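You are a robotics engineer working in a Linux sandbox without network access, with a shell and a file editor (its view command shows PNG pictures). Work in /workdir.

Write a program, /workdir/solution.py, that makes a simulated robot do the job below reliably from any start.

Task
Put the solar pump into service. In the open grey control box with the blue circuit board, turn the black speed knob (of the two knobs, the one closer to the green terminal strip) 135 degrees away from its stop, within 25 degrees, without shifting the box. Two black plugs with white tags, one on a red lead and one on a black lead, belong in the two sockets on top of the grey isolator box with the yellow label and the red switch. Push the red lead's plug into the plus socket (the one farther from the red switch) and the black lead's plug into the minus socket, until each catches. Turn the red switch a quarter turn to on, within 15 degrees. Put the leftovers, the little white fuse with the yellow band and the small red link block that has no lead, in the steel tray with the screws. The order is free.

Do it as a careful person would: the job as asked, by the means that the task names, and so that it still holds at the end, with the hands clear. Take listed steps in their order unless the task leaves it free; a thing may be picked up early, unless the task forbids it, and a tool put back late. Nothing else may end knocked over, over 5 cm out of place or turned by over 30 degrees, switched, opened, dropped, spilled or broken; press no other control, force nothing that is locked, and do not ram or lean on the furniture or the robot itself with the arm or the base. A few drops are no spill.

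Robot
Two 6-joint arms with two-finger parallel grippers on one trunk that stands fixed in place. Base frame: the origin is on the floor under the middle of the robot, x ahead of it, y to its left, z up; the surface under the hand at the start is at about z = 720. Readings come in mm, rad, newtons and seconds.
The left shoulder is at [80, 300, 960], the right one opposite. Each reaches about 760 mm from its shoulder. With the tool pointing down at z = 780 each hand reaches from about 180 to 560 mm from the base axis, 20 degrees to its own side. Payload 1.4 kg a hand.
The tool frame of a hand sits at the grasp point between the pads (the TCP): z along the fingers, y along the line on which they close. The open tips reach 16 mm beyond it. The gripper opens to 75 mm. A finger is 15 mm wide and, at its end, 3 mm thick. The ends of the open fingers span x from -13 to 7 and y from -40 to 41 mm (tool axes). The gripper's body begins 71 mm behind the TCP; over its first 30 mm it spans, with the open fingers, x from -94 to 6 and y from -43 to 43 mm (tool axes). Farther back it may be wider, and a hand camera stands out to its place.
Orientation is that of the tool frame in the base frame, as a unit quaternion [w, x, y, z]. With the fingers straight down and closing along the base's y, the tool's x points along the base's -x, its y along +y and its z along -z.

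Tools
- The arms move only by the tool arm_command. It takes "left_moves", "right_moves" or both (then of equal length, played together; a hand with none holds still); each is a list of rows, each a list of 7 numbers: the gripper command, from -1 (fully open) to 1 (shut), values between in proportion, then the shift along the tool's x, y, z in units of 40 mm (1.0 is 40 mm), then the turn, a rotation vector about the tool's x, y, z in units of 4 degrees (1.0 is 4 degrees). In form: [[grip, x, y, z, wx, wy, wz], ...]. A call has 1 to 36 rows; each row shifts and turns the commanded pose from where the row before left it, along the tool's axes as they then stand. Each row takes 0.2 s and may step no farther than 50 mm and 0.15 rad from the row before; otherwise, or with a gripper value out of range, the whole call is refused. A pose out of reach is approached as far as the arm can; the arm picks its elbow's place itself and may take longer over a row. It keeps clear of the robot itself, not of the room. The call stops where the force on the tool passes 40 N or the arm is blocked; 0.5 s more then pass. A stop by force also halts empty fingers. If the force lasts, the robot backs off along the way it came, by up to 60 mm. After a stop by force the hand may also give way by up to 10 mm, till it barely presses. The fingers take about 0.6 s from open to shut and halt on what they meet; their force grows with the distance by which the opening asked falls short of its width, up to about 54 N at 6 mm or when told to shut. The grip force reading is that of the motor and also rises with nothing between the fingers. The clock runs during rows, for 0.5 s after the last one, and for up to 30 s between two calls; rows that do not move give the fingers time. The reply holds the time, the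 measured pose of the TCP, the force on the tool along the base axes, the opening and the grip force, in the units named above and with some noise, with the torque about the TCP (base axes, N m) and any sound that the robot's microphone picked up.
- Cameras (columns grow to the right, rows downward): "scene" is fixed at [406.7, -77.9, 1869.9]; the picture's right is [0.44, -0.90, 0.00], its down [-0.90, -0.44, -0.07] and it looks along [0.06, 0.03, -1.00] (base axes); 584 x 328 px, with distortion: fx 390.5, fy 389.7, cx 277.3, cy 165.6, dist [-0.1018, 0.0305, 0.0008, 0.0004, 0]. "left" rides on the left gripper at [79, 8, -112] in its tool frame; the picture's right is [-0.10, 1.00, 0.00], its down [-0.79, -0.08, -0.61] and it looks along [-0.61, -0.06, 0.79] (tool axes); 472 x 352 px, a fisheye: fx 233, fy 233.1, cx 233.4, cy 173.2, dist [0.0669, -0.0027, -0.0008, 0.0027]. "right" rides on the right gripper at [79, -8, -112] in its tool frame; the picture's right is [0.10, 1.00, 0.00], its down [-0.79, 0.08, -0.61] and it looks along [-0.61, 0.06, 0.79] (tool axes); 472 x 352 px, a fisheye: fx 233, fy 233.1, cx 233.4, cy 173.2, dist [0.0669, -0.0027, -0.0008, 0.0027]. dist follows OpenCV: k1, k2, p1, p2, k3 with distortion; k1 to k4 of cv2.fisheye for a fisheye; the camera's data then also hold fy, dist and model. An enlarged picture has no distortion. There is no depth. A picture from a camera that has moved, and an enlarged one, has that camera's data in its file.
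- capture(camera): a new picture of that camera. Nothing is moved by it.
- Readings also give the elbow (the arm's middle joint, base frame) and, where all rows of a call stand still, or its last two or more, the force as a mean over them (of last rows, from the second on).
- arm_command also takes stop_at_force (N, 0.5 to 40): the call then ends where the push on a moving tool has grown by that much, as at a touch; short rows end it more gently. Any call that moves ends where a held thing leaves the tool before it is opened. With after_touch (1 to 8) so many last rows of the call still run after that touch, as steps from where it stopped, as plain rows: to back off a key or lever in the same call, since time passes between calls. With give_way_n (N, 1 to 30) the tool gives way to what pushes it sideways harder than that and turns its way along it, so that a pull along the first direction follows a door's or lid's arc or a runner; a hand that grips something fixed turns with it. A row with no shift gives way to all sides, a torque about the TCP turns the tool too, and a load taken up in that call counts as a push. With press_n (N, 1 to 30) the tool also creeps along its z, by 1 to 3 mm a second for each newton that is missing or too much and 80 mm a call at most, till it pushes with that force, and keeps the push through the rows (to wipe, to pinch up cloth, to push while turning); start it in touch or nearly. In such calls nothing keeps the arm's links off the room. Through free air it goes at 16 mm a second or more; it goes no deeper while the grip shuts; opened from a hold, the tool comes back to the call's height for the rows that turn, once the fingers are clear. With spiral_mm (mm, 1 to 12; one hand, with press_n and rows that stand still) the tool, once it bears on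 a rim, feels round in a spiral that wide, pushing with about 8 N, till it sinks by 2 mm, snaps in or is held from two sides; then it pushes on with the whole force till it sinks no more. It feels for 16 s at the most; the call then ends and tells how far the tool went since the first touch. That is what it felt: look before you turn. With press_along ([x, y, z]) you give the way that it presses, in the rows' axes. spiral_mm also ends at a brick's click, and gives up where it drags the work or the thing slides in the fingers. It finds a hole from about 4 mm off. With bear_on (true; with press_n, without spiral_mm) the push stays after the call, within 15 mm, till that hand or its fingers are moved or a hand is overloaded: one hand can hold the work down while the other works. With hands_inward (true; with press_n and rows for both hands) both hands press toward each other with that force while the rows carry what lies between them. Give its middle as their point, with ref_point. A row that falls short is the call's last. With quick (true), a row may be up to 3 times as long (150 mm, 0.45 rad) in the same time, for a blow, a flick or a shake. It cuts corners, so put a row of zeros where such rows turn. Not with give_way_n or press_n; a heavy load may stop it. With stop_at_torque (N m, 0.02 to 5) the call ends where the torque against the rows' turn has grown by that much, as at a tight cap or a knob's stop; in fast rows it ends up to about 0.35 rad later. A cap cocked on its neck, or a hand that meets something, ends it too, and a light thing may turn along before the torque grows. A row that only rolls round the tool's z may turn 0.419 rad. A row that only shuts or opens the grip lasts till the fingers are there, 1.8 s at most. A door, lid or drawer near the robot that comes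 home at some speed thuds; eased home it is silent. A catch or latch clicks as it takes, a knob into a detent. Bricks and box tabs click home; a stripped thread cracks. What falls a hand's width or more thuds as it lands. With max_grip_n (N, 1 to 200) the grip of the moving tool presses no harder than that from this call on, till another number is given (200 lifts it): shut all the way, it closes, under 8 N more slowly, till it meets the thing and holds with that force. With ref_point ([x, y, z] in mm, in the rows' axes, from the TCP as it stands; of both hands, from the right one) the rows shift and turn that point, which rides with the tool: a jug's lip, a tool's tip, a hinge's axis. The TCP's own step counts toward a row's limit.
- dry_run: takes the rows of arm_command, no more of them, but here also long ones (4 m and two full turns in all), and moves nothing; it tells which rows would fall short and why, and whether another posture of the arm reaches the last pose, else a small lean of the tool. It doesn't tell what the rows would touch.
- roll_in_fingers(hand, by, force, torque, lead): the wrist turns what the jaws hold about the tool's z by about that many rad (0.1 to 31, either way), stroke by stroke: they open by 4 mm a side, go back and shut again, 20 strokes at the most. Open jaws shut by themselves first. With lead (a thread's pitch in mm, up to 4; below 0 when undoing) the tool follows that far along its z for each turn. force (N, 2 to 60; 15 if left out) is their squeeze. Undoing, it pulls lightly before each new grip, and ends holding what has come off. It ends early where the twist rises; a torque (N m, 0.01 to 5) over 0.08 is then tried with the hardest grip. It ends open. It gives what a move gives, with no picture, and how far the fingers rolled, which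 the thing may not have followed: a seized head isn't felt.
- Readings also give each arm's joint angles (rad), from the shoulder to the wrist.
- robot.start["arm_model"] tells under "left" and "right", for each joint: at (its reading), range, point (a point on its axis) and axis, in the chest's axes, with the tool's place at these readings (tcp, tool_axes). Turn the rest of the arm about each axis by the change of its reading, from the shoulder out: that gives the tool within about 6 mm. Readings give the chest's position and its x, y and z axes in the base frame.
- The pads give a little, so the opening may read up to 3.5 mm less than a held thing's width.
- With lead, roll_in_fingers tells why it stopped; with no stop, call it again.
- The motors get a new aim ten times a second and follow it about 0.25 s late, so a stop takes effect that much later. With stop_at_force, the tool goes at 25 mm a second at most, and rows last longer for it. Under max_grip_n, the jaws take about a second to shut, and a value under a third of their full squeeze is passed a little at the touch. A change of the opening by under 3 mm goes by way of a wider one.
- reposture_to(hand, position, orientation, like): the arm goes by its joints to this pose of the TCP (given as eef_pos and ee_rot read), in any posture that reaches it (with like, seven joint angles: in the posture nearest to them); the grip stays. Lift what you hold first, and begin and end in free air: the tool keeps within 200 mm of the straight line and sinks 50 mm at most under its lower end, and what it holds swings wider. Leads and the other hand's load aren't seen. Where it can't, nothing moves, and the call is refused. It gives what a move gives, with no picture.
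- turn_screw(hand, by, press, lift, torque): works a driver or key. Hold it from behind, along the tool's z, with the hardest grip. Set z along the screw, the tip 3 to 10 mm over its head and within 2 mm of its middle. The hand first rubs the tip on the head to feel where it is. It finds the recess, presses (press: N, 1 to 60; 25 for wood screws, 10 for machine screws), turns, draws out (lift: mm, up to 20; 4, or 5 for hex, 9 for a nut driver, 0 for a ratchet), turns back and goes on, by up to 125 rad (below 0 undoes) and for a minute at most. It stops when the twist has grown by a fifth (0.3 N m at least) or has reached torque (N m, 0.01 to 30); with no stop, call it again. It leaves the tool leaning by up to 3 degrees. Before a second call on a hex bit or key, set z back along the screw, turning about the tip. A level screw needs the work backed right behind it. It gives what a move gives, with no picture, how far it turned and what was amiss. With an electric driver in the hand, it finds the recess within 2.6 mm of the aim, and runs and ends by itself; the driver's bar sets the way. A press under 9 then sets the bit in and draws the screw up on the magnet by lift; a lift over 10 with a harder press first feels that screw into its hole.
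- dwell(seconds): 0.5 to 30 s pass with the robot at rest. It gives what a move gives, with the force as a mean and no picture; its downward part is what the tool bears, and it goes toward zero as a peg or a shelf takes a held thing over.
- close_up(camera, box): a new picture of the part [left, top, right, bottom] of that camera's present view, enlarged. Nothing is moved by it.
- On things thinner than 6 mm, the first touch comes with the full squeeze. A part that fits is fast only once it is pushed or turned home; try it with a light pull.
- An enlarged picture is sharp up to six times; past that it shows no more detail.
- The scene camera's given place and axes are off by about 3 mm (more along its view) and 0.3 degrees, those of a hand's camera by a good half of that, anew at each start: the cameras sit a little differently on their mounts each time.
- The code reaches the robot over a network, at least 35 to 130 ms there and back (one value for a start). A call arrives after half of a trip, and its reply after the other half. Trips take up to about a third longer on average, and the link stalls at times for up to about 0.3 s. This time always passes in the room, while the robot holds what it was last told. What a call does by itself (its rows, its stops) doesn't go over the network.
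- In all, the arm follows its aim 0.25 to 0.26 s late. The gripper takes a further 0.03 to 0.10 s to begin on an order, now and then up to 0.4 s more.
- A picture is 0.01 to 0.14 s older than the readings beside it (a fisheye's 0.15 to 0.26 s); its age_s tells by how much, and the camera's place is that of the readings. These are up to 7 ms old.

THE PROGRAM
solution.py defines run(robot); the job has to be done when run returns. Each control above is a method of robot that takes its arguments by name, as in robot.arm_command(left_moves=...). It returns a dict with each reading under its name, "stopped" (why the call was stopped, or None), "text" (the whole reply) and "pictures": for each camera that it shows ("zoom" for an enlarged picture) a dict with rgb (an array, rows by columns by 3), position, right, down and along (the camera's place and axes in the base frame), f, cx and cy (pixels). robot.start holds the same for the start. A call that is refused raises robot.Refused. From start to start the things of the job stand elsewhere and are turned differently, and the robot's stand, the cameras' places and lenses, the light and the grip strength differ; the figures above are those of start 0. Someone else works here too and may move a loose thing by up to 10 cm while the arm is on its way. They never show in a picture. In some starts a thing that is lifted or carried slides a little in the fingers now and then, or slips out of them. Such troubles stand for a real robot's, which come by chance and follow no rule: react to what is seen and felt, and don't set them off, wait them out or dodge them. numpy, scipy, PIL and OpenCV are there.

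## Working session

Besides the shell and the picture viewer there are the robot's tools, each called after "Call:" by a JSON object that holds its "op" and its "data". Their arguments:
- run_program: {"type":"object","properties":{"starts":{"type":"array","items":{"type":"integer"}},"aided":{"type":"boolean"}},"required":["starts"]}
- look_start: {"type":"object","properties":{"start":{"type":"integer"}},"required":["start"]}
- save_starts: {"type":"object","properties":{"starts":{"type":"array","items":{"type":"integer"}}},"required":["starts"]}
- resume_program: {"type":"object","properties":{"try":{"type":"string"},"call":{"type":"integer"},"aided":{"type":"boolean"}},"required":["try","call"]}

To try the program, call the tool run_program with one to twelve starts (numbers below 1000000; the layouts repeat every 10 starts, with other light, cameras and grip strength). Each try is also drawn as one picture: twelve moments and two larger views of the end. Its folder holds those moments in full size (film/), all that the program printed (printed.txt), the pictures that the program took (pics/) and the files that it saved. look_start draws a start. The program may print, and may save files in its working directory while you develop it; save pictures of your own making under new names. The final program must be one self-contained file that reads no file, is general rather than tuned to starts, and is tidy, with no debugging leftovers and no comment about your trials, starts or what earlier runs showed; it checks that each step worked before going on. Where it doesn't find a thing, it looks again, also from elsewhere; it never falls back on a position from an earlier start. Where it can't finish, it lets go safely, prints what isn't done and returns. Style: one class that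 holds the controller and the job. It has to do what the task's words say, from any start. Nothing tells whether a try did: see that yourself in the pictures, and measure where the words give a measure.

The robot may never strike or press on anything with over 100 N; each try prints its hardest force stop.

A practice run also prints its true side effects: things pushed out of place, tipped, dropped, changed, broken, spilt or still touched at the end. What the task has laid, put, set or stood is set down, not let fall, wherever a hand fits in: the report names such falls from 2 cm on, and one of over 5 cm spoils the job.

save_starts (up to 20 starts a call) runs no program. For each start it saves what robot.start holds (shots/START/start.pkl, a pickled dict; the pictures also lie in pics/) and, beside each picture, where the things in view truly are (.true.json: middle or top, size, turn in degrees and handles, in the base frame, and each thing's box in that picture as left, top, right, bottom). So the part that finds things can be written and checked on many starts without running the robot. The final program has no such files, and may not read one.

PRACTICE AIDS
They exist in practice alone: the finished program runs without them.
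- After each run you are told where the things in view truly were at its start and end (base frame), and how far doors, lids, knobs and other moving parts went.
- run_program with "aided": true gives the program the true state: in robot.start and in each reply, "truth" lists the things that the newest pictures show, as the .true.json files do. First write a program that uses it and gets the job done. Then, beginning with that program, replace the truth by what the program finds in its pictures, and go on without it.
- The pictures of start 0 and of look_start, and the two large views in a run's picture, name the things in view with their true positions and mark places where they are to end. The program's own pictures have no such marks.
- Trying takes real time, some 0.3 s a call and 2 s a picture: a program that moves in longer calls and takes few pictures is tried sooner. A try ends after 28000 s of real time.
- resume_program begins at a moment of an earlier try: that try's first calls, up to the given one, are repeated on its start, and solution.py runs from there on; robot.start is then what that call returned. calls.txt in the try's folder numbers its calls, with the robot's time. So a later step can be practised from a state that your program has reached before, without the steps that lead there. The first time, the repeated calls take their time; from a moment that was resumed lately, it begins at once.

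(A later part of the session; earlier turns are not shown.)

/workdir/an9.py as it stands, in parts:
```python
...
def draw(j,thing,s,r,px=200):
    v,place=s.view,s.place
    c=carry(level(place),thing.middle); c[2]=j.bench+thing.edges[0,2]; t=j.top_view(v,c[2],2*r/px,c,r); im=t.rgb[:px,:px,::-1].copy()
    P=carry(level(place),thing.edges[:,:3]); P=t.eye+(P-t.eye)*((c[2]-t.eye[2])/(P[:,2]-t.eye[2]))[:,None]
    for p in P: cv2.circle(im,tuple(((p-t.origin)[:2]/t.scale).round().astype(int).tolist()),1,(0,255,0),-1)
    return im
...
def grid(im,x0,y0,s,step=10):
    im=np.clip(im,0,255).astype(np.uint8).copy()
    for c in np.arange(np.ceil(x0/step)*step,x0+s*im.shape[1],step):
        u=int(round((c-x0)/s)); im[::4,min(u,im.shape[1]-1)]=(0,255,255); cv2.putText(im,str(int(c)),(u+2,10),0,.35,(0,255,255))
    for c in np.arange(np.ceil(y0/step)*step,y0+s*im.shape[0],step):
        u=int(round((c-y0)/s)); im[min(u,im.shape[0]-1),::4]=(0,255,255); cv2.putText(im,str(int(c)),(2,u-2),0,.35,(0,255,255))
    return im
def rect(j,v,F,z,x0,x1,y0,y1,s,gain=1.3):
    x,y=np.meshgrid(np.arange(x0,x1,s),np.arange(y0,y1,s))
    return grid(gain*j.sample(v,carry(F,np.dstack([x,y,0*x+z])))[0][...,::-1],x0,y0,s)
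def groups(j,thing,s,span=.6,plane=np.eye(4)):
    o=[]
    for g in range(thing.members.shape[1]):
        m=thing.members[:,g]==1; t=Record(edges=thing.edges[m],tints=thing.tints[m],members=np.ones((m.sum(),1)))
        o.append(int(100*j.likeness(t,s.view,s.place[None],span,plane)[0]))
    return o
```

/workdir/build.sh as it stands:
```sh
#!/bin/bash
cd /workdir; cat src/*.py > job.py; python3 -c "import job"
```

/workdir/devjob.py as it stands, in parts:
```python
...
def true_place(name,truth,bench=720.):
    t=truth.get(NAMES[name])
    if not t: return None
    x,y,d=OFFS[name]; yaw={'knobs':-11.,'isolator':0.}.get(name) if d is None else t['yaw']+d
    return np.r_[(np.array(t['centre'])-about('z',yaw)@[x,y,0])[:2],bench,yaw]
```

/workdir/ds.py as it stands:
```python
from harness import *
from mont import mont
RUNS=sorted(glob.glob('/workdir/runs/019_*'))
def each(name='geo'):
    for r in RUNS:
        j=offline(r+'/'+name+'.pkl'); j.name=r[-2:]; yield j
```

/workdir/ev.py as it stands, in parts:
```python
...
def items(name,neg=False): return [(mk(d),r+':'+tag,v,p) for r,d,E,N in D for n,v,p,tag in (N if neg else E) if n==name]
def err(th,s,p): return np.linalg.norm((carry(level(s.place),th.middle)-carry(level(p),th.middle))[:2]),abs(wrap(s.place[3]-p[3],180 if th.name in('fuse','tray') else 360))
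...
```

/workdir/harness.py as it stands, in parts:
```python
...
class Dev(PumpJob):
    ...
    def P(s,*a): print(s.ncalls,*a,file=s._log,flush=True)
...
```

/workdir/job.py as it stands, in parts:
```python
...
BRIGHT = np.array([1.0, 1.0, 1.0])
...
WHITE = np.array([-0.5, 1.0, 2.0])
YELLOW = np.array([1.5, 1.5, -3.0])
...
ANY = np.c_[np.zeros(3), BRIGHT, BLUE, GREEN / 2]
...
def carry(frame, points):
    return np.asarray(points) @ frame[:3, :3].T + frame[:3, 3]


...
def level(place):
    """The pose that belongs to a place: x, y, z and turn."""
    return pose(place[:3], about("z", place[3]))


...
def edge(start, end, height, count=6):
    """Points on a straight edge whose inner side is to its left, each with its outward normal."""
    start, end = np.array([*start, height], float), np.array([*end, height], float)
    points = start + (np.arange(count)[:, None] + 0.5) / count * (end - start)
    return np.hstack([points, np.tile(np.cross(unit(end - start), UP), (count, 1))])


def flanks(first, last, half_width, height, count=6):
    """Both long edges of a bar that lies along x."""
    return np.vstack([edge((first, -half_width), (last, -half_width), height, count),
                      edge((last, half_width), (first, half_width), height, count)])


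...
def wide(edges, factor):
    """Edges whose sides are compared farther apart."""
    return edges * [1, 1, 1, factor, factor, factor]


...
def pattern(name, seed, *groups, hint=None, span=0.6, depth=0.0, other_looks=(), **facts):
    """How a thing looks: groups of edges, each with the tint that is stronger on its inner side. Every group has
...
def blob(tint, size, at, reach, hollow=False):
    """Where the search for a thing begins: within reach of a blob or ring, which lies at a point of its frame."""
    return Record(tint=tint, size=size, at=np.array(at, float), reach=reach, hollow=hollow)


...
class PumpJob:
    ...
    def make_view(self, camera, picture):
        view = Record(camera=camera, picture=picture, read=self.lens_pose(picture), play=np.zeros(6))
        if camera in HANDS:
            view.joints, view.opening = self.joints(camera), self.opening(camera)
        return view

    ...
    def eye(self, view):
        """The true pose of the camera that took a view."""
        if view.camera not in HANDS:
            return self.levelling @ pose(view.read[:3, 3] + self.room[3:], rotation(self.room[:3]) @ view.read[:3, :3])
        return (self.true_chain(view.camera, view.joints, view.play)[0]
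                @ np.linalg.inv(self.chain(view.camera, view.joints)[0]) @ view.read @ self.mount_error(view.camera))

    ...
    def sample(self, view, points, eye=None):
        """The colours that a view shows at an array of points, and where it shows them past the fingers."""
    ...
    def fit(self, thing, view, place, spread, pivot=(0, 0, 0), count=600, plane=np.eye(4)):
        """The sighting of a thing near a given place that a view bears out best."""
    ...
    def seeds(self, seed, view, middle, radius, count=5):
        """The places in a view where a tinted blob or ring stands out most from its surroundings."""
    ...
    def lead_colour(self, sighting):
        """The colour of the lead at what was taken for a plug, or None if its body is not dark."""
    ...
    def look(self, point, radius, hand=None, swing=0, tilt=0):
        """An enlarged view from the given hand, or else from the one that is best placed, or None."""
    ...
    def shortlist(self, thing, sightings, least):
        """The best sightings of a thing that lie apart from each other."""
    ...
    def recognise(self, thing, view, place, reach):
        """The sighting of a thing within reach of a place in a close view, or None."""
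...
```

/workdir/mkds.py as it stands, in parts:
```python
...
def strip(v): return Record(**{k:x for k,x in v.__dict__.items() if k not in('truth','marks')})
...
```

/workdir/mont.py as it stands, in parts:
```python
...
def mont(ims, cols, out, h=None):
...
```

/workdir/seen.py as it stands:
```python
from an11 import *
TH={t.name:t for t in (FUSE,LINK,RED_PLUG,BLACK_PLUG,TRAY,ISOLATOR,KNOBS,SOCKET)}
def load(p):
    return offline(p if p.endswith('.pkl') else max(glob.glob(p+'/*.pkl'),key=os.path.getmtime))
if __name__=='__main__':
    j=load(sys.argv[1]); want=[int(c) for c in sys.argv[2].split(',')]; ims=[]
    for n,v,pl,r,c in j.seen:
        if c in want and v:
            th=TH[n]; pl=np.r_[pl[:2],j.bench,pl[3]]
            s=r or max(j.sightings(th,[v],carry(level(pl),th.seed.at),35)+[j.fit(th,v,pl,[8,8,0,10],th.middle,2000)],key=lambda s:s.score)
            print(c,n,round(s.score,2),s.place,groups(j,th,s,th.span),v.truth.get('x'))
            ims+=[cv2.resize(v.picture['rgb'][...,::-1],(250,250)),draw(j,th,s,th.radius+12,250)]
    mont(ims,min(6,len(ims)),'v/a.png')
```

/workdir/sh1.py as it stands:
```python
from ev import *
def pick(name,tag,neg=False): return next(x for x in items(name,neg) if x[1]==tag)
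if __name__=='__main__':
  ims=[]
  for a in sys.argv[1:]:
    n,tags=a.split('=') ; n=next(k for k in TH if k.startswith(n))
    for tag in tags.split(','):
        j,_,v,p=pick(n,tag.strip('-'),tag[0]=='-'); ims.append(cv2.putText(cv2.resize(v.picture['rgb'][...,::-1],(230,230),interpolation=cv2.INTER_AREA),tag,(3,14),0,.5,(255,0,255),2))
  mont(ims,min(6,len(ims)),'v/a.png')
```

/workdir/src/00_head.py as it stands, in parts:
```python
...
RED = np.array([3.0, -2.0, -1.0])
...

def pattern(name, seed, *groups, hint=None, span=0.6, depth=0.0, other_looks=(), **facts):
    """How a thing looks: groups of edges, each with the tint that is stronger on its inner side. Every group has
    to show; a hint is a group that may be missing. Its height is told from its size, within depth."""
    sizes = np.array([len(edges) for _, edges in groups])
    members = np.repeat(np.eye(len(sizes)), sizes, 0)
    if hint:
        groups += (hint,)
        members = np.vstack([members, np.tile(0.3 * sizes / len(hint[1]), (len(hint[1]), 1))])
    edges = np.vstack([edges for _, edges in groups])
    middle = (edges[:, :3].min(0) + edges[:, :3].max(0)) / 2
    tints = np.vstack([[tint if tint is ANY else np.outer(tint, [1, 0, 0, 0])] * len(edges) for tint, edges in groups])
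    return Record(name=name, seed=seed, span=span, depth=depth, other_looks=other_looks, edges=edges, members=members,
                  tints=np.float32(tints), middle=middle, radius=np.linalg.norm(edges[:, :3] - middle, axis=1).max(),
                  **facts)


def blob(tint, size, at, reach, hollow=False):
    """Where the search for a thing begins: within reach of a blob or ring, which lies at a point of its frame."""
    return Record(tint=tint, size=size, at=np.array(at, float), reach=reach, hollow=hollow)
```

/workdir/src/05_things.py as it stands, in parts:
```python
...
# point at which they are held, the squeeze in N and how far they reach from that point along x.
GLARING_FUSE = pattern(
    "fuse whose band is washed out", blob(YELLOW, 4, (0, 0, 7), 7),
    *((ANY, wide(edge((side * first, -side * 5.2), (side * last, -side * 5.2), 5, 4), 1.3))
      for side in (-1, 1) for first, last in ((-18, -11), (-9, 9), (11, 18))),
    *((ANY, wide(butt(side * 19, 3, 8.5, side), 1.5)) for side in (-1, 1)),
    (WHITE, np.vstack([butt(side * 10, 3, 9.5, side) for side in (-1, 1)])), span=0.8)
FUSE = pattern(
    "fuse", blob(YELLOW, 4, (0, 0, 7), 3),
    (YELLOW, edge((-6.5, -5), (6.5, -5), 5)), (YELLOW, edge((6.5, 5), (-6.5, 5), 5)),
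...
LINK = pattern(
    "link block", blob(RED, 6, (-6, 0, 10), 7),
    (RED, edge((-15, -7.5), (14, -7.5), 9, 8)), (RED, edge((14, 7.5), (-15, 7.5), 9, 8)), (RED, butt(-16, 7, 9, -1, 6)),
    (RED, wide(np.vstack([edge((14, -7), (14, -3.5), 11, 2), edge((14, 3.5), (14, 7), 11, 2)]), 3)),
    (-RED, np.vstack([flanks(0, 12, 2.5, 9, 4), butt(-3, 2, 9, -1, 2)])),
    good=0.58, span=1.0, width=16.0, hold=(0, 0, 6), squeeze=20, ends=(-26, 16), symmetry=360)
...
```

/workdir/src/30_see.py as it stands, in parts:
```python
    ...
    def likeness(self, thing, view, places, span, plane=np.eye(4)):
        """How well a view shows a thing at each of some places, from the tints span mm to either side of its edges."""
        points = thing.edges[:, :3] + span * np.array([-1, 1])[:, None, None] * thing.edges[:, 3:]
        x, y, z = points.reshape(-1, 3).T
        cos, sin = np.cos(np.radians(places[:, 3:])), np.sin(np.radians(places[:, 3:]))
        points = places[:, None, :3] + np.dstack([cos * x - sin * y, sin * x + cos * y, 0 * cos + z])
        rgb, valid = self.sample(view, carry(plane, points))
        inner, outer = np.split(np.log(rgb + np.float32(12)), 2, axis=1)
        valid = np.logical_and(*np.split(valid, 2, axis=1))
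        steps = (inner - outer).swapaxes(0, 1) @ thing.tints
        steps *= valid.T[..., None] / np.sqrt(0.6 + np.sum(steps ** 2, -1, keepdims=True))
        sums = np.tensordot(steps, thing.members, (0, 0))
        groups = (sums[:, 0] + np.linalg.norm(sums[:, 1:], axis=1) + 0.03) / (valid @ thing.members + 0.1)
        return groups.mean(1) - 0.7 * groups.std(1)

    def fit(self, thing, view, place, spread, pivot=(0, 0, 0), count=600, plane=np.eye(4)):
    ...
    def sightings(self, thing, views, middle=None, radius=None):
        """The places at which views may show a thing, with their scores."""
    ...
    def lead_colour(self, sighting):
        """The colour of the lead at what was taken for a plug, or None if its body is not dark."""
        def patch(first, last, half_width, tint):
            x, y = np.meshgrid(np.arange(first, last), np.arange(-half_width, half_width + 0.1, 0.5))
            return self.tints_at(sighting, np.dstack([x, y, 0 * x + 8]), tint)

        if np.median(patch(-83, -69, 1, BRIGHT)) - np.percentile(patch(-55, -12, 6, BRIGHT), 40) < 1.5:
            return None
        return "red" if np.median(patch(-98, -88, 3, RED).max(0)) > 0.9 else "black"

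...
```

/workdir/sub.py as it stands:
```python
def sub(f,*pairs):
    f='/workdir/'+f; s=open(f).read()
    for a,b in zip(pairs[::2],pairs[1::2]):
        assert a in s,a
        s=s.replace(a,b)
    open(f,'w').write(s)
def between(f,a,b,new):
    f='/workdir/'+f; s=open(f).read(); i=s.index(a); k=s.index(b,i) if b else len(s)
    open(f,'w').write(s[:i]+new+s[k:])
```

View /workdir/v/a.png

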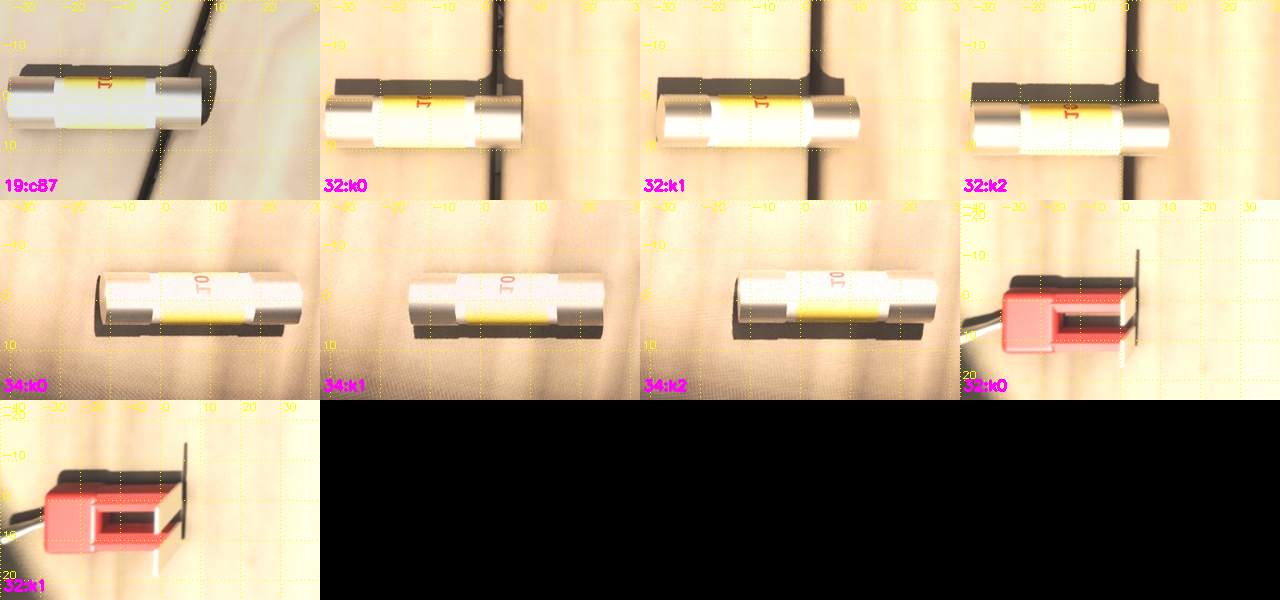

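```bash
cd /workdir; python3 - <<'E'
from sub import *
between('src/05_things.py','GLARING_FUSE = pattern(','FUSE = pattern(\n    "fuse", ','''GLARING_FUSE = pattern(
    "fuse whose band is yellow only on its shaded flank", blob(YELLOW, 3, (0, 3.5, 8), 3),
    (YELLOW, wide(edge((-6, 0.7), (6, 0.7), 9), 3.5)),
    (YELLOW, edge((7.5, 2.5), (7.5, 4.6), 8, 3)), (YELLOW, edge((-7.5, 4.6), (-7.5, 2.5), 8, 3)),
    (WHITE, np.vstack([edge((10, 2), (10, 4.6), 8, 3), edge((-10, 4.6), (-10, 2), 8, 3)])),
    (YELLOW + BRIGHT, edge((7, 5.2), (-7, 5.2), 5)),
    hint=(ANY, wide(np.vstack([flanks(-18, -11, 5.2, 5, 3), flanks(11, 18, 5.2, 5, 3)]), 1.3)), span=0.9)
''')
E
./build.sh; cat > t6.py <<'E'
from sh1 import *
def best(j,T,v,p,n=6000): 
    S=[j.fit(T,v,p+[0,0,0,f],[20,20,0,8],T.middle,n) for f in ((0,180) if 'fuse' in T.name else (0,))]
    return max(S,key=lambda s:s.score)
def test(name,T,worst=6,only=None):
    I=[i for i in items(name) if not only or i[1][:2] in only]; R=[best(j,T,v,p) for j,t,v,p in I]; sc=np.array([s.score for s in R]); print(T.name,np.round(100*np.percentile(sc,[0,5,25,50])))
    ims=[]
    for k in np.argsort(sc)[:worst]:
        j,t,v,p=I[k]; print(' ',t,round(sc[k],2),np.round(err(TH[name],R[k],p)),groups(j,T,R[k],T.span)); ims.append(draw(j,T,R[k],T.radius+12,200))
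    return ims
if __name__=='__main__':
    ims=test('fuse',GLARING_FUSE,7,('19','32','34'))+test('link block',LINK,7); mont(ims,7,'v/a.png')
E
OMP_NUM_THREADS=1 python3 t6.py; OMP_NUM_THREADS=1 python3 ev.py fuse
```

```text
fuse whose band is yellow only on its shaded flank [76. 76. 76. 77.]
  32:k0 0.76 [12.  0.] [94, 81, 81, 76, 96]
  34:k0 0.76 [8. 0.] [94, 81, 84, 86, 97]
  32:k1 0.76 [9. 0.] [94, 80, 83, 80, 96]
  19:c87 0.77 [11.  0.] [94, 82, 81, 78, 96]
  34:k1 0.78 [5. 1.] [94, 85, 88, 84, 97]
  34:k2 0.78 [7. 1.] [94, 87, 87, 85, 97]
  32:k2 0.79 [12.  3.] [95, 86, 88, 79, 95]
link block [64. 78. 86. 89.]
  32:k1 0.64 [14.  4.] [87, 71, 84, 85, 45]
  32:k0 0.71 [14.  0.] [81, 77, 78, 89, 60]
  37:k1 0.77 [3. 0.] [87, 84, 91, 84, 66]
  36:k1 0.78 [6. 0.] [84, 86, 89, 84, 70]
  33:k1 0.78 [3. 0.] [79, 85, 87, 84, 73]
  39:k1 0.81 [8. 0.] [86, 81, 90, 86, 76]
  15:c183 0.81 [9. 2.] [80, 89, 90, 82, 79]
fuse 58 pct [76.0, 77.0, 89.0, 91.0] good 0.6 BAD 15:c95=0.77/52mm21d 1 NEG [(70, '19:c103'), (69, '19:c259'), (58, '19:c98'), (53, '19:c93')]
```

View /workdir/v/a.png

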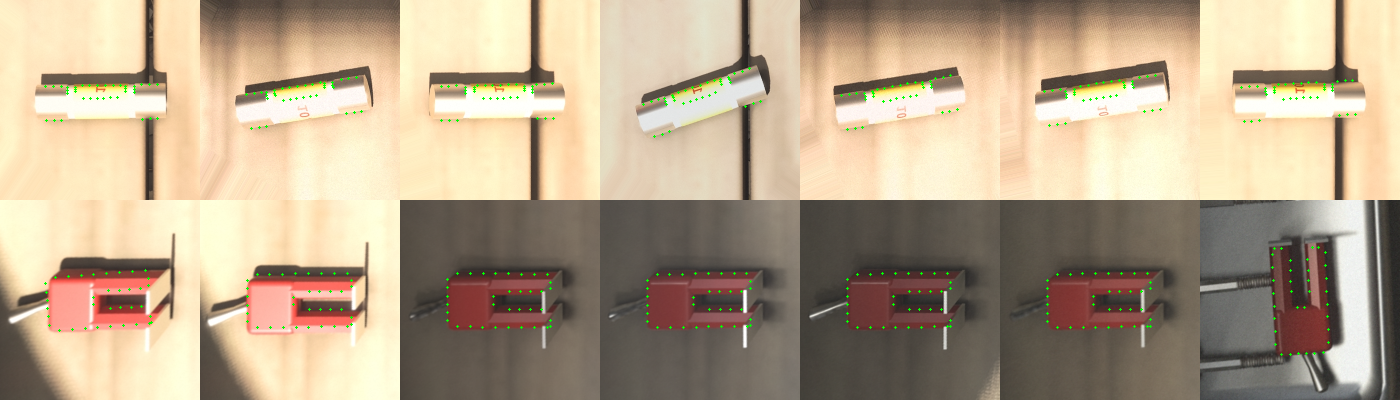

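```bash
cd /workdir; cat > sh2.py <<'E'
from sh1 import *
ims=[]
for a in sys.argv[1:]:
    n,tags=a.split('=') ; n=next(k for k in TH if k.startswith(n))
    for tag in tags.split(','):
        neg=tag[0]=='-'; j,_,v,p=pick(n,tag.strip('-'),neg); th=copy.copy(TH[n]); th.good=.1
        s=j.recognise(th,v,p+(0 if neg else [4,-4,0,4]),30)
        ims.append(cv2.putText(cv2.resize(v.picture['rgb'][...,::-1],(200,200),interpolation=cv2.INTER_AREA),tag,(3,14),0,.5,(255,0,255),2))
        if s: print(tag,s.look.name[:25],round(s.score,2),s.place,p,groups(j,s.look,s,s.look.span)); ims.append(draw(j,s.look,s,s.look.radius+12,200))
mont(ims,min(8,len(ims)),'v/a.png')
E
OMP_NUM_THREADS=1 python3 sh2.py fuse=-19:c103,-19:c259,-19:c98,-19:c93,15:c95,15:c89 link=32:k0,32:k1
```

```text
-19:c103 fuse whose band is yellow 0.7 [ 694.1 -222.4  719.    19.6] [ 705.9 -180.1  722.2   63.6] [30, 30, 30, 30, 30]
-19:c259 fuse whose band is yellow 0.69 [ 633.4 -289.   719.     5.9] [ 602.6 -252.2  722.2  -33.6] [30, 30, 30, 30, 30]
-19:c98 fuse whose band is yellow 0.58 [ 622.4 -192.7  719.   105.3] [ 604.1 -169.5  722.2   69.4] [95, 92, 30, 83, 75]
-19:c93 fuse whose band is yellow 0.53 [ 605.5 -147.1  719.     9.9] [ 603.  -111.7  722.2  -44.4] [30, 62, 71, 56, 50]
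15:c95 fuse whose band is yellow 0.77 [176.4  47.1 719.  -79.1] [205.  90. 720. -58.] [30, 30, 30, 30, 30]
15:c89 fuse 0.92 [196.8  87.4 720.  122.2] [205.  90. 720. -58.] [92, 92, 91, 91]
32:k0 link block 0.54 [200.8  23.4 720.    5.4] [214.  20. 720.   0.] [52, 50, 67, 73, 58]
32:k1 link block 0.36 [ 197.1   22.8  720.  -175.7] [214.  20. 720.   0.] [42, 70, 45, 47, 25]
```

View /workdir/v/a.png

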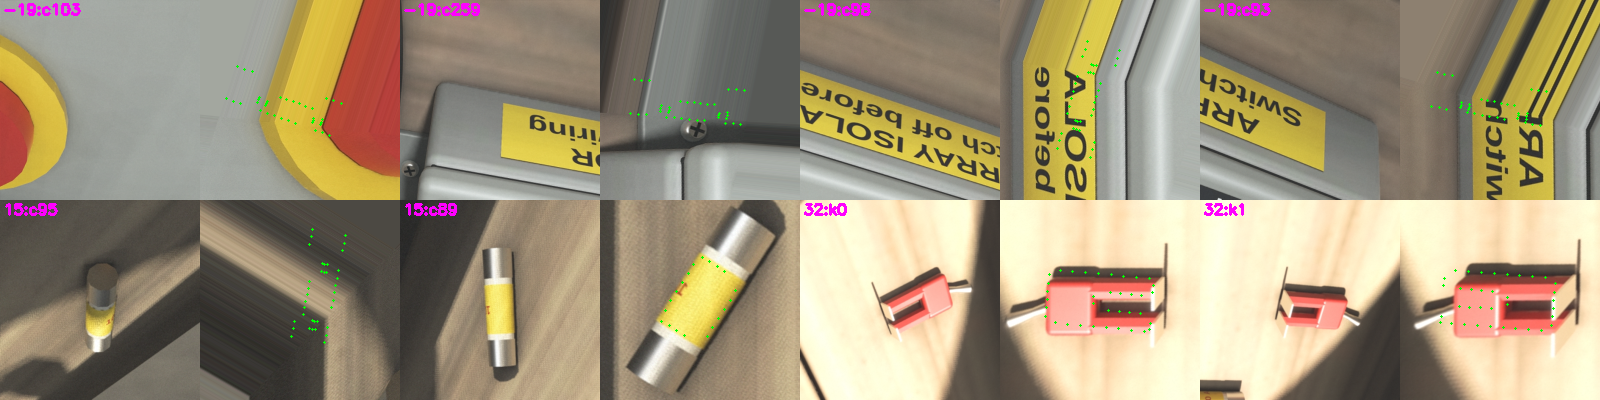

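```bash
cd /workdir; python3 - <<'E'
from sub import *
between('src/00_head.py','def pattern(','def blob(','''def pattern(name, seed, *groups, hint=None, span=0.6, depth=0.0, other_looks=(), **facts):
    """How a thing looks: groups of edges, each with the tint that is stronger on its inner side. Every group has
    to show; a hint is a group that may be missing. Its height is told from its size, within depth."""
    needed, groups = len(groups), groups + (hint,) if hint else groups
    members = np.repeat(np.eye(len(groups)), [len(edges) for _, edges in groups], 0)
    edges = np.vstack([edges for _, edges in groups])
    middle = (edges[:, :3].min(0) + edges[:, :3].max(0)) / 2
    tints = np.vstack([[tint if tint is ANY else np.outer(tint, [1, 0, 0, 0])] * len(edges) for tint, edges in groups])
    return Record(name=name, seed=seed, span=span, depth=depth, other_looks=other_looks, edges=edges, members=members,
                  needed=needed, tints=np.float32(tints), middle=middle,
                  radius=np.linalg.norm(edges[:, :3] - middle, axis=1).max(), **facts)


''')
sub('src/30_see.py','''        return groups.mean(1) - 0.7 * groups.std(1)
''','''        needed, hints = np.split(groups, [thing.needed], axis=1)
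        return (needed.mean(1) - 0.7 * needed.std(1) + 0.3 * hints.sum(1)) / (1 + 0.3 * hints.shape[1])
''')
sub('src/05_things.py','blob(RED, 6, (-6, 0, 10), 7)','blob(RED, 8, (-1, 0, 10), 9)')
sub('an9.py','members=np.ones((m.sum(),1)))','members=np.ones((m.sum(),1)),needed=1)')
E
./build.sh; OMP_NUM_THREADS=1 python3 ev.py
```

```text
fuse 58 pct [72.0, 77.0, 89.0, 91.0] good 0.6 BAD 0 NEG [(56, '19:c259'), (55, '19:c98'), (52, '19:c93'), (44, '19:c103')]
link block 51 pct [65.0, 78.0, 86.0, 89.0] good 0.58 BAD 32:k1=0.65/15mm6d 1 NEG []
red lead's plug 58 pct [0.0, 72.0, 79.0, 82.0] good 0.55 BAD 32:k0=0.27/89mm119d 32:k1=0.00 2 NEG []
black lead's plug 75 pct [56.0, 66.0, 72.0, 76.0] good 0.55 BAD 13:c294=0.56/8mm5d 1 NEG [(80, '18:c637')]
tray 43 pct [35.0, 44.0, 61.0, 77.0] good 0.45 BAD 15:c83=0.48/10mm1d 15:c115=0.46/9mm1d 17:c82=0.44/3mm0d 35:k1=0.35/1mm3d 37:k0=0.45/6mm1d 37:k1=0.41/4mm2d 6 NEG [(34, '17:c282'), (31, '17:c119'), (25, '17:c87'), (23, '17:c90')]
isolator 31 pct [54.0, 57.0, 62.0, 66.0] good 0.43 BAD 0 NEG []
knobs 32 pct [54.0, 75.0, 83.0, 87.0] good 0.55 BAD 38:k1=0.54/1mm0d 1 NEG []
```

```bash
cd /workdir; OMP_NUM_THREADS=1 python3 sh2.py red=32:k0,32:k1 black=13:c294,-18:c637 knobs=38:k1 tray=35:k1,37:k1 link=32:k1
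```

```text
32:k0 plug whose tag points any 0.27 [490.1 -73.7 720.  -28.7] [419.  76. 720.  90.] [60, 86, 30, 17, 53, 17]
13:c294 black lead's plug 0.56 [451.4 230.5 720.  265.7] [443.6 223.6 720.  261. ] [68, 83, 79, 86, 58, 67, 19]
-18:c637 black lead's plug 0.8 [ 393.2 -148.   720.   -82.7] [375.4  -1.7 722.2  97.8] [92, 88, 91, 93, 94, 75, 65]
38:k1 knobs 0.54 [643.  288.5 722.6 -10.6] [642. 289. 720. -11.] [44, 88, 44, 90, 74]
35:k1 tray 0.35 [ 197.9 -187.9  720.   269.6] [ 197. -188.  720.  267.] [20, 45, 43, 71, 41, 53]
37:k1 tray 0.41 [ 206.7 -204.4  720.    -6.8] [ 203. -207.  720.   -5.] [55, 80, 64, 10, 71, 53]
32:k1 link block 0.65 [199.8  24.4 720.   -6.2] [214.  20. 720.   0.] [86, 71, 69, 68, 59]
```

View /workdir/v/a.png

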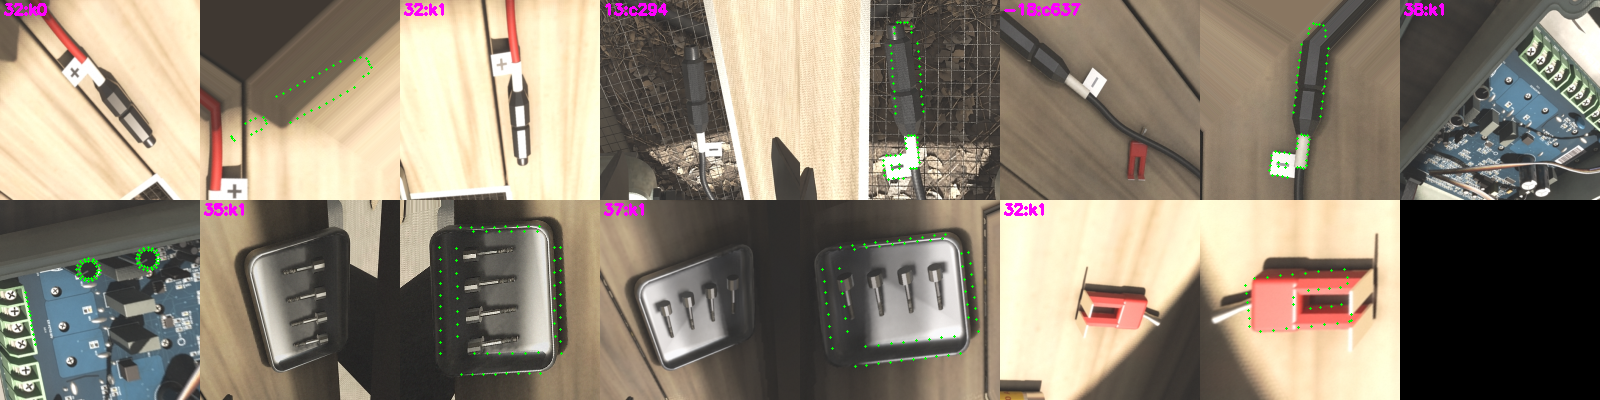

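```bash
cd /workdir; cat > t7.py <<'E'
from t6 import *
ims=[]
for tag in ('32:k0','32:k1','34:k0','34:k1'):
  for n in ("red lead's plug","black lead's plug"):
    j,t,v,p=pick(n,tag)
    for T in (TH[n],ROLLED_PLUG):
        s=best(j,T,v,p,20000); print(tag,n[:5],T.name[:6],round(s.score,2),s.place,groups(j,T,s,T.span),j.lead_colour(s))
        sd=j.seeds(T.seed,v,carry(level(p),RED_PLUG.seed.at),35); print('    seeds',np.round(carry(np.linalg.inv(level(s.place)),sd)[:,:2]).tolist())
    if tag[:2]=='32': ims.append(rect(j,v,level(s.place),8,-110,10,-25,20,0.2,1.0))
mont(ims,2,'v/a.png')
E
OMP_NUM_THREADS=1 python3 t7.py
```

```text
32:k0 red l red le 0.81 [406.1  82.1 720.   89.6] [89, 81, 92, 91, 81, 84, 72] red
    seeds [[-105.0, 13.0], [-78.0, -3.0], [-106.0, -27.0], [-110.0, -10.0], [-56.0, -27.0]]
32:k0 red l plug w 0.81 [405.9  83.7 720.   89.9] [73, 95, 78, 88, 87, 93] red
    seeds [[-58.0, 2.0], [-127.0, -0.0], [-127.0, -37.0], [-99.0, -4.0]]
32:k0 black black  0.56 [433.1 232.7 720.  256.4] [75, 93, 80, 74, 75, 65, 2] black
    seeds [[-83.0, -6.0], [-50.0, -32.0], [-102.0, -42.0], [-104.0, 26.0], [-59.0, 37.0]]
32:k0 black plug w 0.43 [428.5 242.8 720.  264.7] [37, 65, 56, 34, 49, 66] black
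    seeds [[-98.0, -3.0], [-53.0, -0.0], [-89.0, 30.0], [-101.0, 29.0], [-33.0, 31.0]]
32:k1 red l red le 0.74 [405.3  81.1 720.   90.2] [78, 91, 80, 91, 78, 63, 72] red
    seeds [[-105.0, 14.0], [-82.0, -8.0], [-103.0, -29.0], [-110.0, -11.0], [-55.0, 13.0]]
32:k1 red l plug w 0.64 [405.8  82.8 720.   89.7] [75, 95, 32, 95, 85, 91] red
    seeds [[-58.0, -1.0], [-100.0, -10.0], [-121.0, -1.0], [-124.0, -20.0], [-126.0, -43.0]]
32:k1 black black  0.71 [440.3 230.3 720.  260.8] [93, 78, 88, 80, 84, 83, 34] black
    seeds [[-82.0, -5.0], [-51.0, -35.0], [-106.0, -44.0], [-113.0, 2.0], [-49.0, 35.0]]
32:k1 black plug w 0.51 [426.1 201.7 720.  263.1] [26, 69, 70, 86, 66, 63] black
    seeds [[-140.0, -6.0], [-95.0, -8.0], [-123.0, 33.0]]
34:k0 red l red le 0.8 [459.3  26.8 720.   89.9] [82, 85, 91, 93, 93, 89, 56] red
    seeds [[-80.0, -3.0], [-119.0, 15.0], [-51.0, -27.0], [-51.0, 17.0], [-120.0, -25.0]]
34:k0 red l plug w 0.74 [459.3  27.4 720.   90.3] [61, 77, 82, 84, 89, 93] red
    seeds [[-52.0, -2.0], [-103.0, -1.0], [-80.0, -37.0], [-52.0, -40.0]]
34:k0 black black  0.7 [493.3 177.4 720.  260. ] [92, 89, 85, 88, 95, 85, 14] black
    seeds [[-85.0, -9.0], [-109.0, -41.0], [-40.0, -32.0], [-56.0, 17.0], [-108.0, 8.0]]
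34:k0 black plug w 0.38 [484.3 189.8 720.  264.6] [26, 70, 40, 44, 69, 44] black
    seeds [[-40.0, 2.0], [-98.0, -3.0], [-65.0, 42.0], [-105.0, 38.0]]
34:k1 red l red le 0.79 [460.2  25.7 720.   89.9] [87, 88, 90, 93, 94, 90, 43] red
    seeds [[-84.0, -9.0], [-109.0, 16.0], [-50.0, -27.0], [-50.0, 18.0], [-119.0, -27.0]]
34:k1 red l plug w 0.68 [460.5  26.7 720.   89.7] [49, 68, 81, 90, 86, 93] red
    seeds [[-51.0, -3.0], [-102.0, -5.0], [-81.0, -38.0]]
34:k1 black black  0.7 [492.9 176.5 720.  260.3] [86, 94, 80, 85, 86, 80, 27] black
    seeds [[-83.0, -4.0], [-101.0, -38.0], [-72.0, -34.0], [-42.0, -28.0], [-117.0, 1.0]]
34:k1 black plug w 0.44 [493.8 177.9 720.  260.3] [12, 47, 62, 89, 91, 81] black
    seeds [[-45.0, -3.0], [-113.0, -12.0], [-94.0, 16.0], [-76.0, 22.0]]
```

View /workdir/v/a.png

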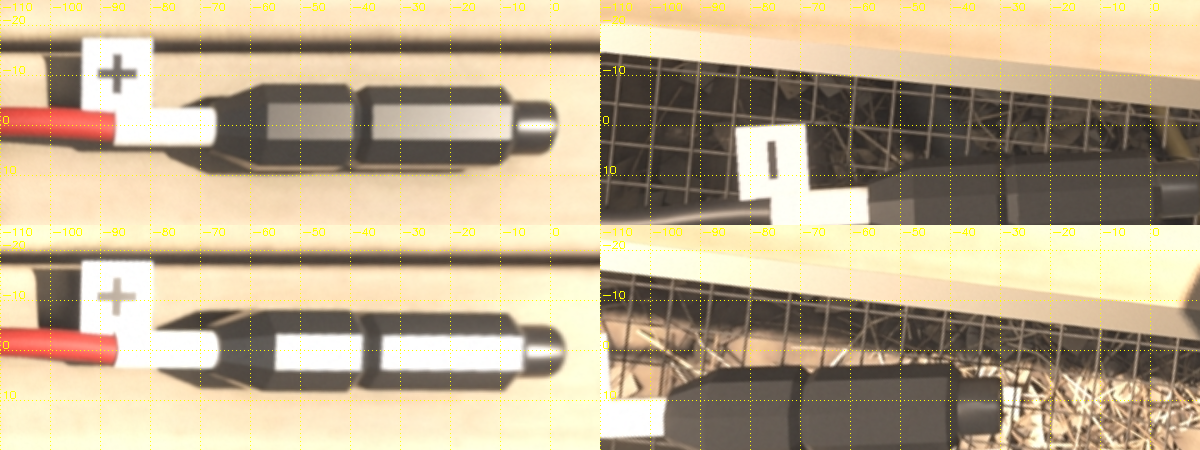

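```bash
cd /workdir; python3 - <<'E'
from sub import *
sub('src/30_see.py','np.percentile(patch(-55, -12, 6, BRIGHT), 40)','np.percentile(patch(-55, -12, 7, BRIGHT), 30)')
E
./build.sh; OMP_NUM_THREADS=1 python3 ev.py plug
cat > gs.py <<'E'
from seen import *
from devjob import *
from multiprocessing import Pool
RUNS=[r for r in sorted(glob.glob('runs/031_*')+glob.glob('runs/029_*')+glob.glob('runs/026_*')+glob.glob('runs/03[2-9]_*')+glob.glob('runs/0[4-9]?_*')) if glob.glob(r+'/*.pkl')]
def one(a):
    r,names=a; j=load(r); j.__dict__.pop('allviews',None); j.places={}
    truth={}
    for v in j.views: truth.update(v.truth)
    o={}
    for n in names:
        th=TH[n]; p=true_place(n,truth); t0=time.process_time()
        S=j.shortlist(th,j.sightings(th,j.views),0.1)
        o[n]=([(s.score,np.linalg.norm((carry(level(s.place),th.middle)-carry(level(p),th.middle))[:2]),s.view.camera[0],s.place) for s in S],time.process_time()-t0)
    return r[-2:],o
if __name__=='__main__':
    names=[n for n in TH if n!='socket' and (len(sys.argv)<2 or any(a in n for a in sys.argv[1:]))]
    with Pool(2) as P: R=P.map(one,[(r,names) for r in RUNS],1)
    pickle.dump(R,open('gs.dat','wb'))
    for n in names:
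        print(n,'good',TH[n].good,f"{np.mean([o[n][1] for r,o in R]):.0f}s",end=': ')
        for r,o in R:
            S=o[n][0]; t=[s[0] for s in S if s[1]<30]; f=[s[0] for s in S if s[1]>=30]
            print(f"{r}:{100*max(t,default=0):.0f}/{100*max(f,default=0):.0f}"+('!' if max(t,default=0)<max(f+[.85*TH[n].good]) else ''),end=' ')
        print()
E
time OMP_NUM_THREADS=1 python3 gs.py
```

```text
red lead's plug 58 pct [0.0, 72.0, 79.0, 82.0] good 0.55 BAD 32:k0=0.27/89mm119d 32:k1=0.00 2 NEG []
black lead's plug 75 pct [56.0, 66.0, 72.0, 76.0] good 0.55 BAD 13:c294=0.56/8mm5d 1 NEG [(80, '18:c637')]
Still running in the background as job /tmp/bash_jobs.1000/2c272d7a50db (pid 7550).
```

```bash
cat /tmp/bash_jobs.1000/2c272d7a50db/stdout /tmp/bash_jobs.1000/2c272d7a50db/stderr; ps aux | grep gs.py | head; free -m
```

```text
red lead's plug 58 pct [0.0, 72.0, 79.0, 82.0] good 0.55 BAD 32:k0=0.27/89mm119d 32:k1=0.00 2 NEG []
black lead's plug 75 pct [56.0, 66.0, 72.0, 76.0] good 0.55 BAD 13:c294=0.56/8mm5d 1 NEG [(80, '18:c637')]
agent     7899  0.0  0.0   4320  2664 ?        S    01:09   0:00 grep gs.py
               total        used        free      shared  buff/cache   available
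Mem:            3984         677        3050          13         493        3307
Swap:              0           0           0
```

```bash
tail -n +3 /tmp/bash_jobs.1000/2c272d7a50db/stdout; cat /tmp/bash_jobs.1000/2c272d7a50db/stderr
```

```text
fuse good 0.6 12s: 11:85/67 12:87/60 13:85/60 14:85/58 15:84/61 16:83/59 17:85/69 18:86/62 19:72/66 23:88/68 30:82/59 31:85/68 32:69/60 33:86/64 34:72/57 35:83/66 36:83/62 37:84/61 38:85/65 39:87/60 
link block good 0.58 7s: 11:86/59 12:81/62 13:76/47 14:81/48 15:81/43 16:75/57 17:81/50 18:84/48 19:78/54 23:86/49 30:74/54 31:80/50 32:70/55 33:79/55 34:75/53 35:83/49 36:75/49 37:78/54 38:82/49 39:82/53 
red lead's plug good 0.55 28s: 11:89/42 12:87/51 13:86/60 14:88/52 15:90/54 16:92/50 17:91/46 18:89/52 19:91/57 23:92/52 30:85/46 31:87/35 32:90/59 33:92/47 34:78/48 35:87/61 36:83/55 37:90/45 38:90/52 39:89/50 
black lead's plug good 0.55 28s: 11:83/65 12:77/80! 13:74/79! 14:87/72 15:77/76 16:78/60 17:81/68 18:82/63 19:73/82! 23:85/65 30:76/68 31:85/68 32:76/73 33:80/87! 34:80/74 35:81/73 36:83/75 37:79/85! 38:80/79 39:82/62 
tray good 0.45 22s: 11:73/42 12:79/37 13:80/38 14:85/44 15:59/46 16:63/34 17:56/47 18:76/42 19:83/42 23:83/42 30:79/38 31:68/40 32:73/45 33:78/44 34:80/46 35:52/41 36:81/45 37:53/37 38:64/46 39:75/38 
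isolator good 0.43 15s: 11:91/52 12:85/34 13:87/51 14:75/33 15:82/34 16:83/35 17:79/36 18:82/33 19:80/50 23:83/33 30:88/33 31:79/34 32:67/34 33:77/34 34:87/35 35:82/37 36:87/38 37:88/45 38:89/33 39:79/34 
knobs good 0.55 27s: 11:85/48 12:86/50 13:67/43 14:85/64 15:78/46 16:82/53 17:81/51 18:74/43 19:85/48 23:86/50 30:84/52 31:86/63 32:87/48 33:84/49 34:83/53 35:82/51 36:79/53 37:88/51 38:86/49 39:85/63 

real	23m29.438s
user	44m55.477s
sys	1m21.450s
```

```bash
cd /workdir; cat > t8.py <<'E'
from gs import *
R=dict(pickle.load(open('gs.dat','rb'))); ims=[]; n="black lead's plug"; th=TH[n]
for r in RUNS:
    if r[-2:] in ('12','13','19','33','37','38','15'):
        j=load(r); f=next(s for s in R[r[-2:]][n][0] if s[1]>=30)
        S=[j.fit(T,v,f[3],[1,1,0,1],T.middle,200) for T in (th,ROLLED_PLUG) for v in j.views]
        s=max([s for s in S if j.lead_colour(s)=='black'],key=lambda s:s.score); print(r[-2:],f[2:],round(s.score,2),s.look.name,groups(j,s.look,s,1.5)); ims.append(draw(j,s.look,s,65,200))
mont(ims,7,'v/a.png')
E
OMP_NUM_THREADS=1 python3 t8.py
```

```text
12 ('l', array([749.7, 371.7, 720. ,  47.4])) 0.8 plug whose tag points any way [65, 80, 91, 73, 56, -46]
13 ('s', array([560.7, 305.3, 720. , -95.4])) 0.8 plug whose tag points any way [85, 96, 96, 95, 15, 89]
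15 ('l', array([625.2, 416.9, 720. , 164.4])) 0.76 plug whose tag points any way [50, 78, 86, 86, 71, 85]
19 ('l', array([824.5, 255.7, 720. ,   0.6])) 0.84 plug whose tag points any way [62, 91, 86, 85, 84, -36]
33 ('l', array([858.4, 243.7, 720. ,  -8.6])) 0.87 plug whose tag points any way [79, 97, 88, 85, 84, 72]
37 ('l', array([848.4, 246.6, 720. ,  -7.7])) 0.85 plug whose tag points any way [73, 97, 78, 87, 81, 4]
38 ('r', array([485.6, 189.7, 720. ,  90.1])) 0.79 plug whose tag points any way [54, 84, 87, 91, 79, 87]
```

View /workdir/v/a.png

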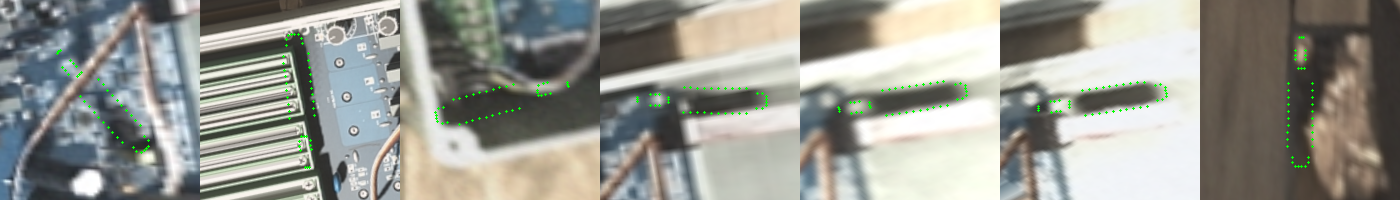

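```bash
cd /workdir; cat > t8.py <<'E'
from ev import *
import json
T=json.load(open(glob.glob('shots/0/pics/*scene*.true.json')[0])); T=T if isinstance(T,list) else T.get('things',T)
for t in T: print(t['name'],t.get('centre'),t.get('size'),t.get('yaw'))
for n in ("red lead's plug","black lead's plug"):
    o=[]
    for j,t,v,p in items(n):
        a,b=(j.fit(T,v,p,[16,16,0,8],T.middle,6000).score for T in (TH[n],ROLLED_PLUG)); o.append((t,a,b))
    print(n,np.percentile([x[2] for x in o],[0,10,25,50]).round(2).tolist(),[(t,round(a*100),round(b*100)) for t,a,b in o if a<.62])
E
OMP_NUM_THREADS=1 python3 t8.py
```

```text
speed knob [592.0, 239.0, 773.0] None None
plus array plug [419.0, -21.0, 729.0] [26.0, 17.0, 90.0] 0.0
array isolator box [680.0, -230.0, 780.0] [224.0, 150.0, 120.0] -90.0
minus array plug [451.0, 220.0, 729.0] [26.0, 17.0, 90.0] 171.0
isolator switch [665.0, -278.0, 794.0] None None
yellow-banded suspect fuse [216.0, 2.0, 725.0] [38.0, 10.0, 10.0] -177.0
screw tray [274.0, -308.0, 728.0] [90.0, 110.0, 16.0] 163.0
tank sensor link [214.0, -30.0, 727.0] [16.0, 13.0, 32.0] -90.0
sensor gland nut [489.0, 276.0, 767.0] None None
pump gland nut [492.0, 308.0, 767.0] None None
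solar gland nut [502.0, 342.0, 767.0] None None
battery gland nut [509.0, 366.0, 767.0] None None
knurled cover screw [281.0, -273.0, 728.0] [11.0, 11.0, 35.0] -148.0
knurled cover screw [274.0, -295.0, 728.0] [11.0, 11.0, 35.0] -148.0
knurled cover screw [268.0, -317.0, 728.0] [11.0, 11.0, 35.0] -148.0
knurled cover screw [261.0, -339.0, 728.0] [11.0, 11.0, 35.0] -148.0
red lead's plug [0.54, 0.65, 0.74, 0.77] []
black lead's plug [0.19, 0.3, 0.43, 0.56] [('12:c367', 58, 83), ('12:c371', 53, 79), ('13:c289', 61, 41), ('13:c294', 56, 37), ('15:c485', 60, 48), ('18:c642', 57, 62), ('19:c830', 60, 46), ('32:k0', 59, 32)]
```

View /workdir/start0/pics/000_scene.png

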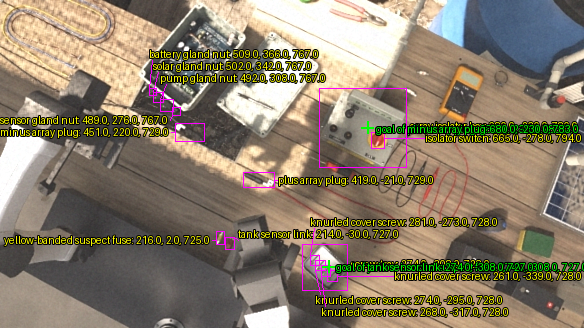

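```bash
cd /workdir; cat > t8.py <<'E'
from gs import *
r=RUNS[10]; j=load(r); truth={}
for v in j.views: truth.update(v.truth)
print({n:(t['centre'],t.get('size'),t.get('yaw')) for n,t in truth.items() if 'box' in n or 'lid' in n or 'cover' in n and 'screw' not in n})
p=true_place('knobs',truth); print(p,true_place('isolator',truth))
v=j.make_view('scene',j.lenses['scene'])
a=rect(j,v,level(p),60,-200,300,-300,220,1.0,1.0)
b=rect(j,v,level(true_place('isolator',truth)),60,-200,300,-300,220,1.0,1.0)
import an9
def R(F):
    x,y=np.meshgrid(np.arange(-200,300.),np.arange(-300,220.))
    return an9.grid(j.sample(v,carry(F,np.dstack([x,y,0*x+60])))[0][...,::-1],-200,-300,1.,50)
cv2.imwrite('v/a.png',np.hstack([R(level(p)),R(level(true_place('isolator',truth)))]))
E
OMP_NUM_THREADS=1 python3 t8.py
```

```text
{'array isolator box': ([680.0, -230.0, 780.0], [224.0, 150.0, 120.0], -90.0), 'control box cover': ([684.0, 78.0, 731.0], [181.0, 280.0, 23.0], -101.0)}
[592. 239. 720. -11.] [ 665. -278.  720.    0.]
```

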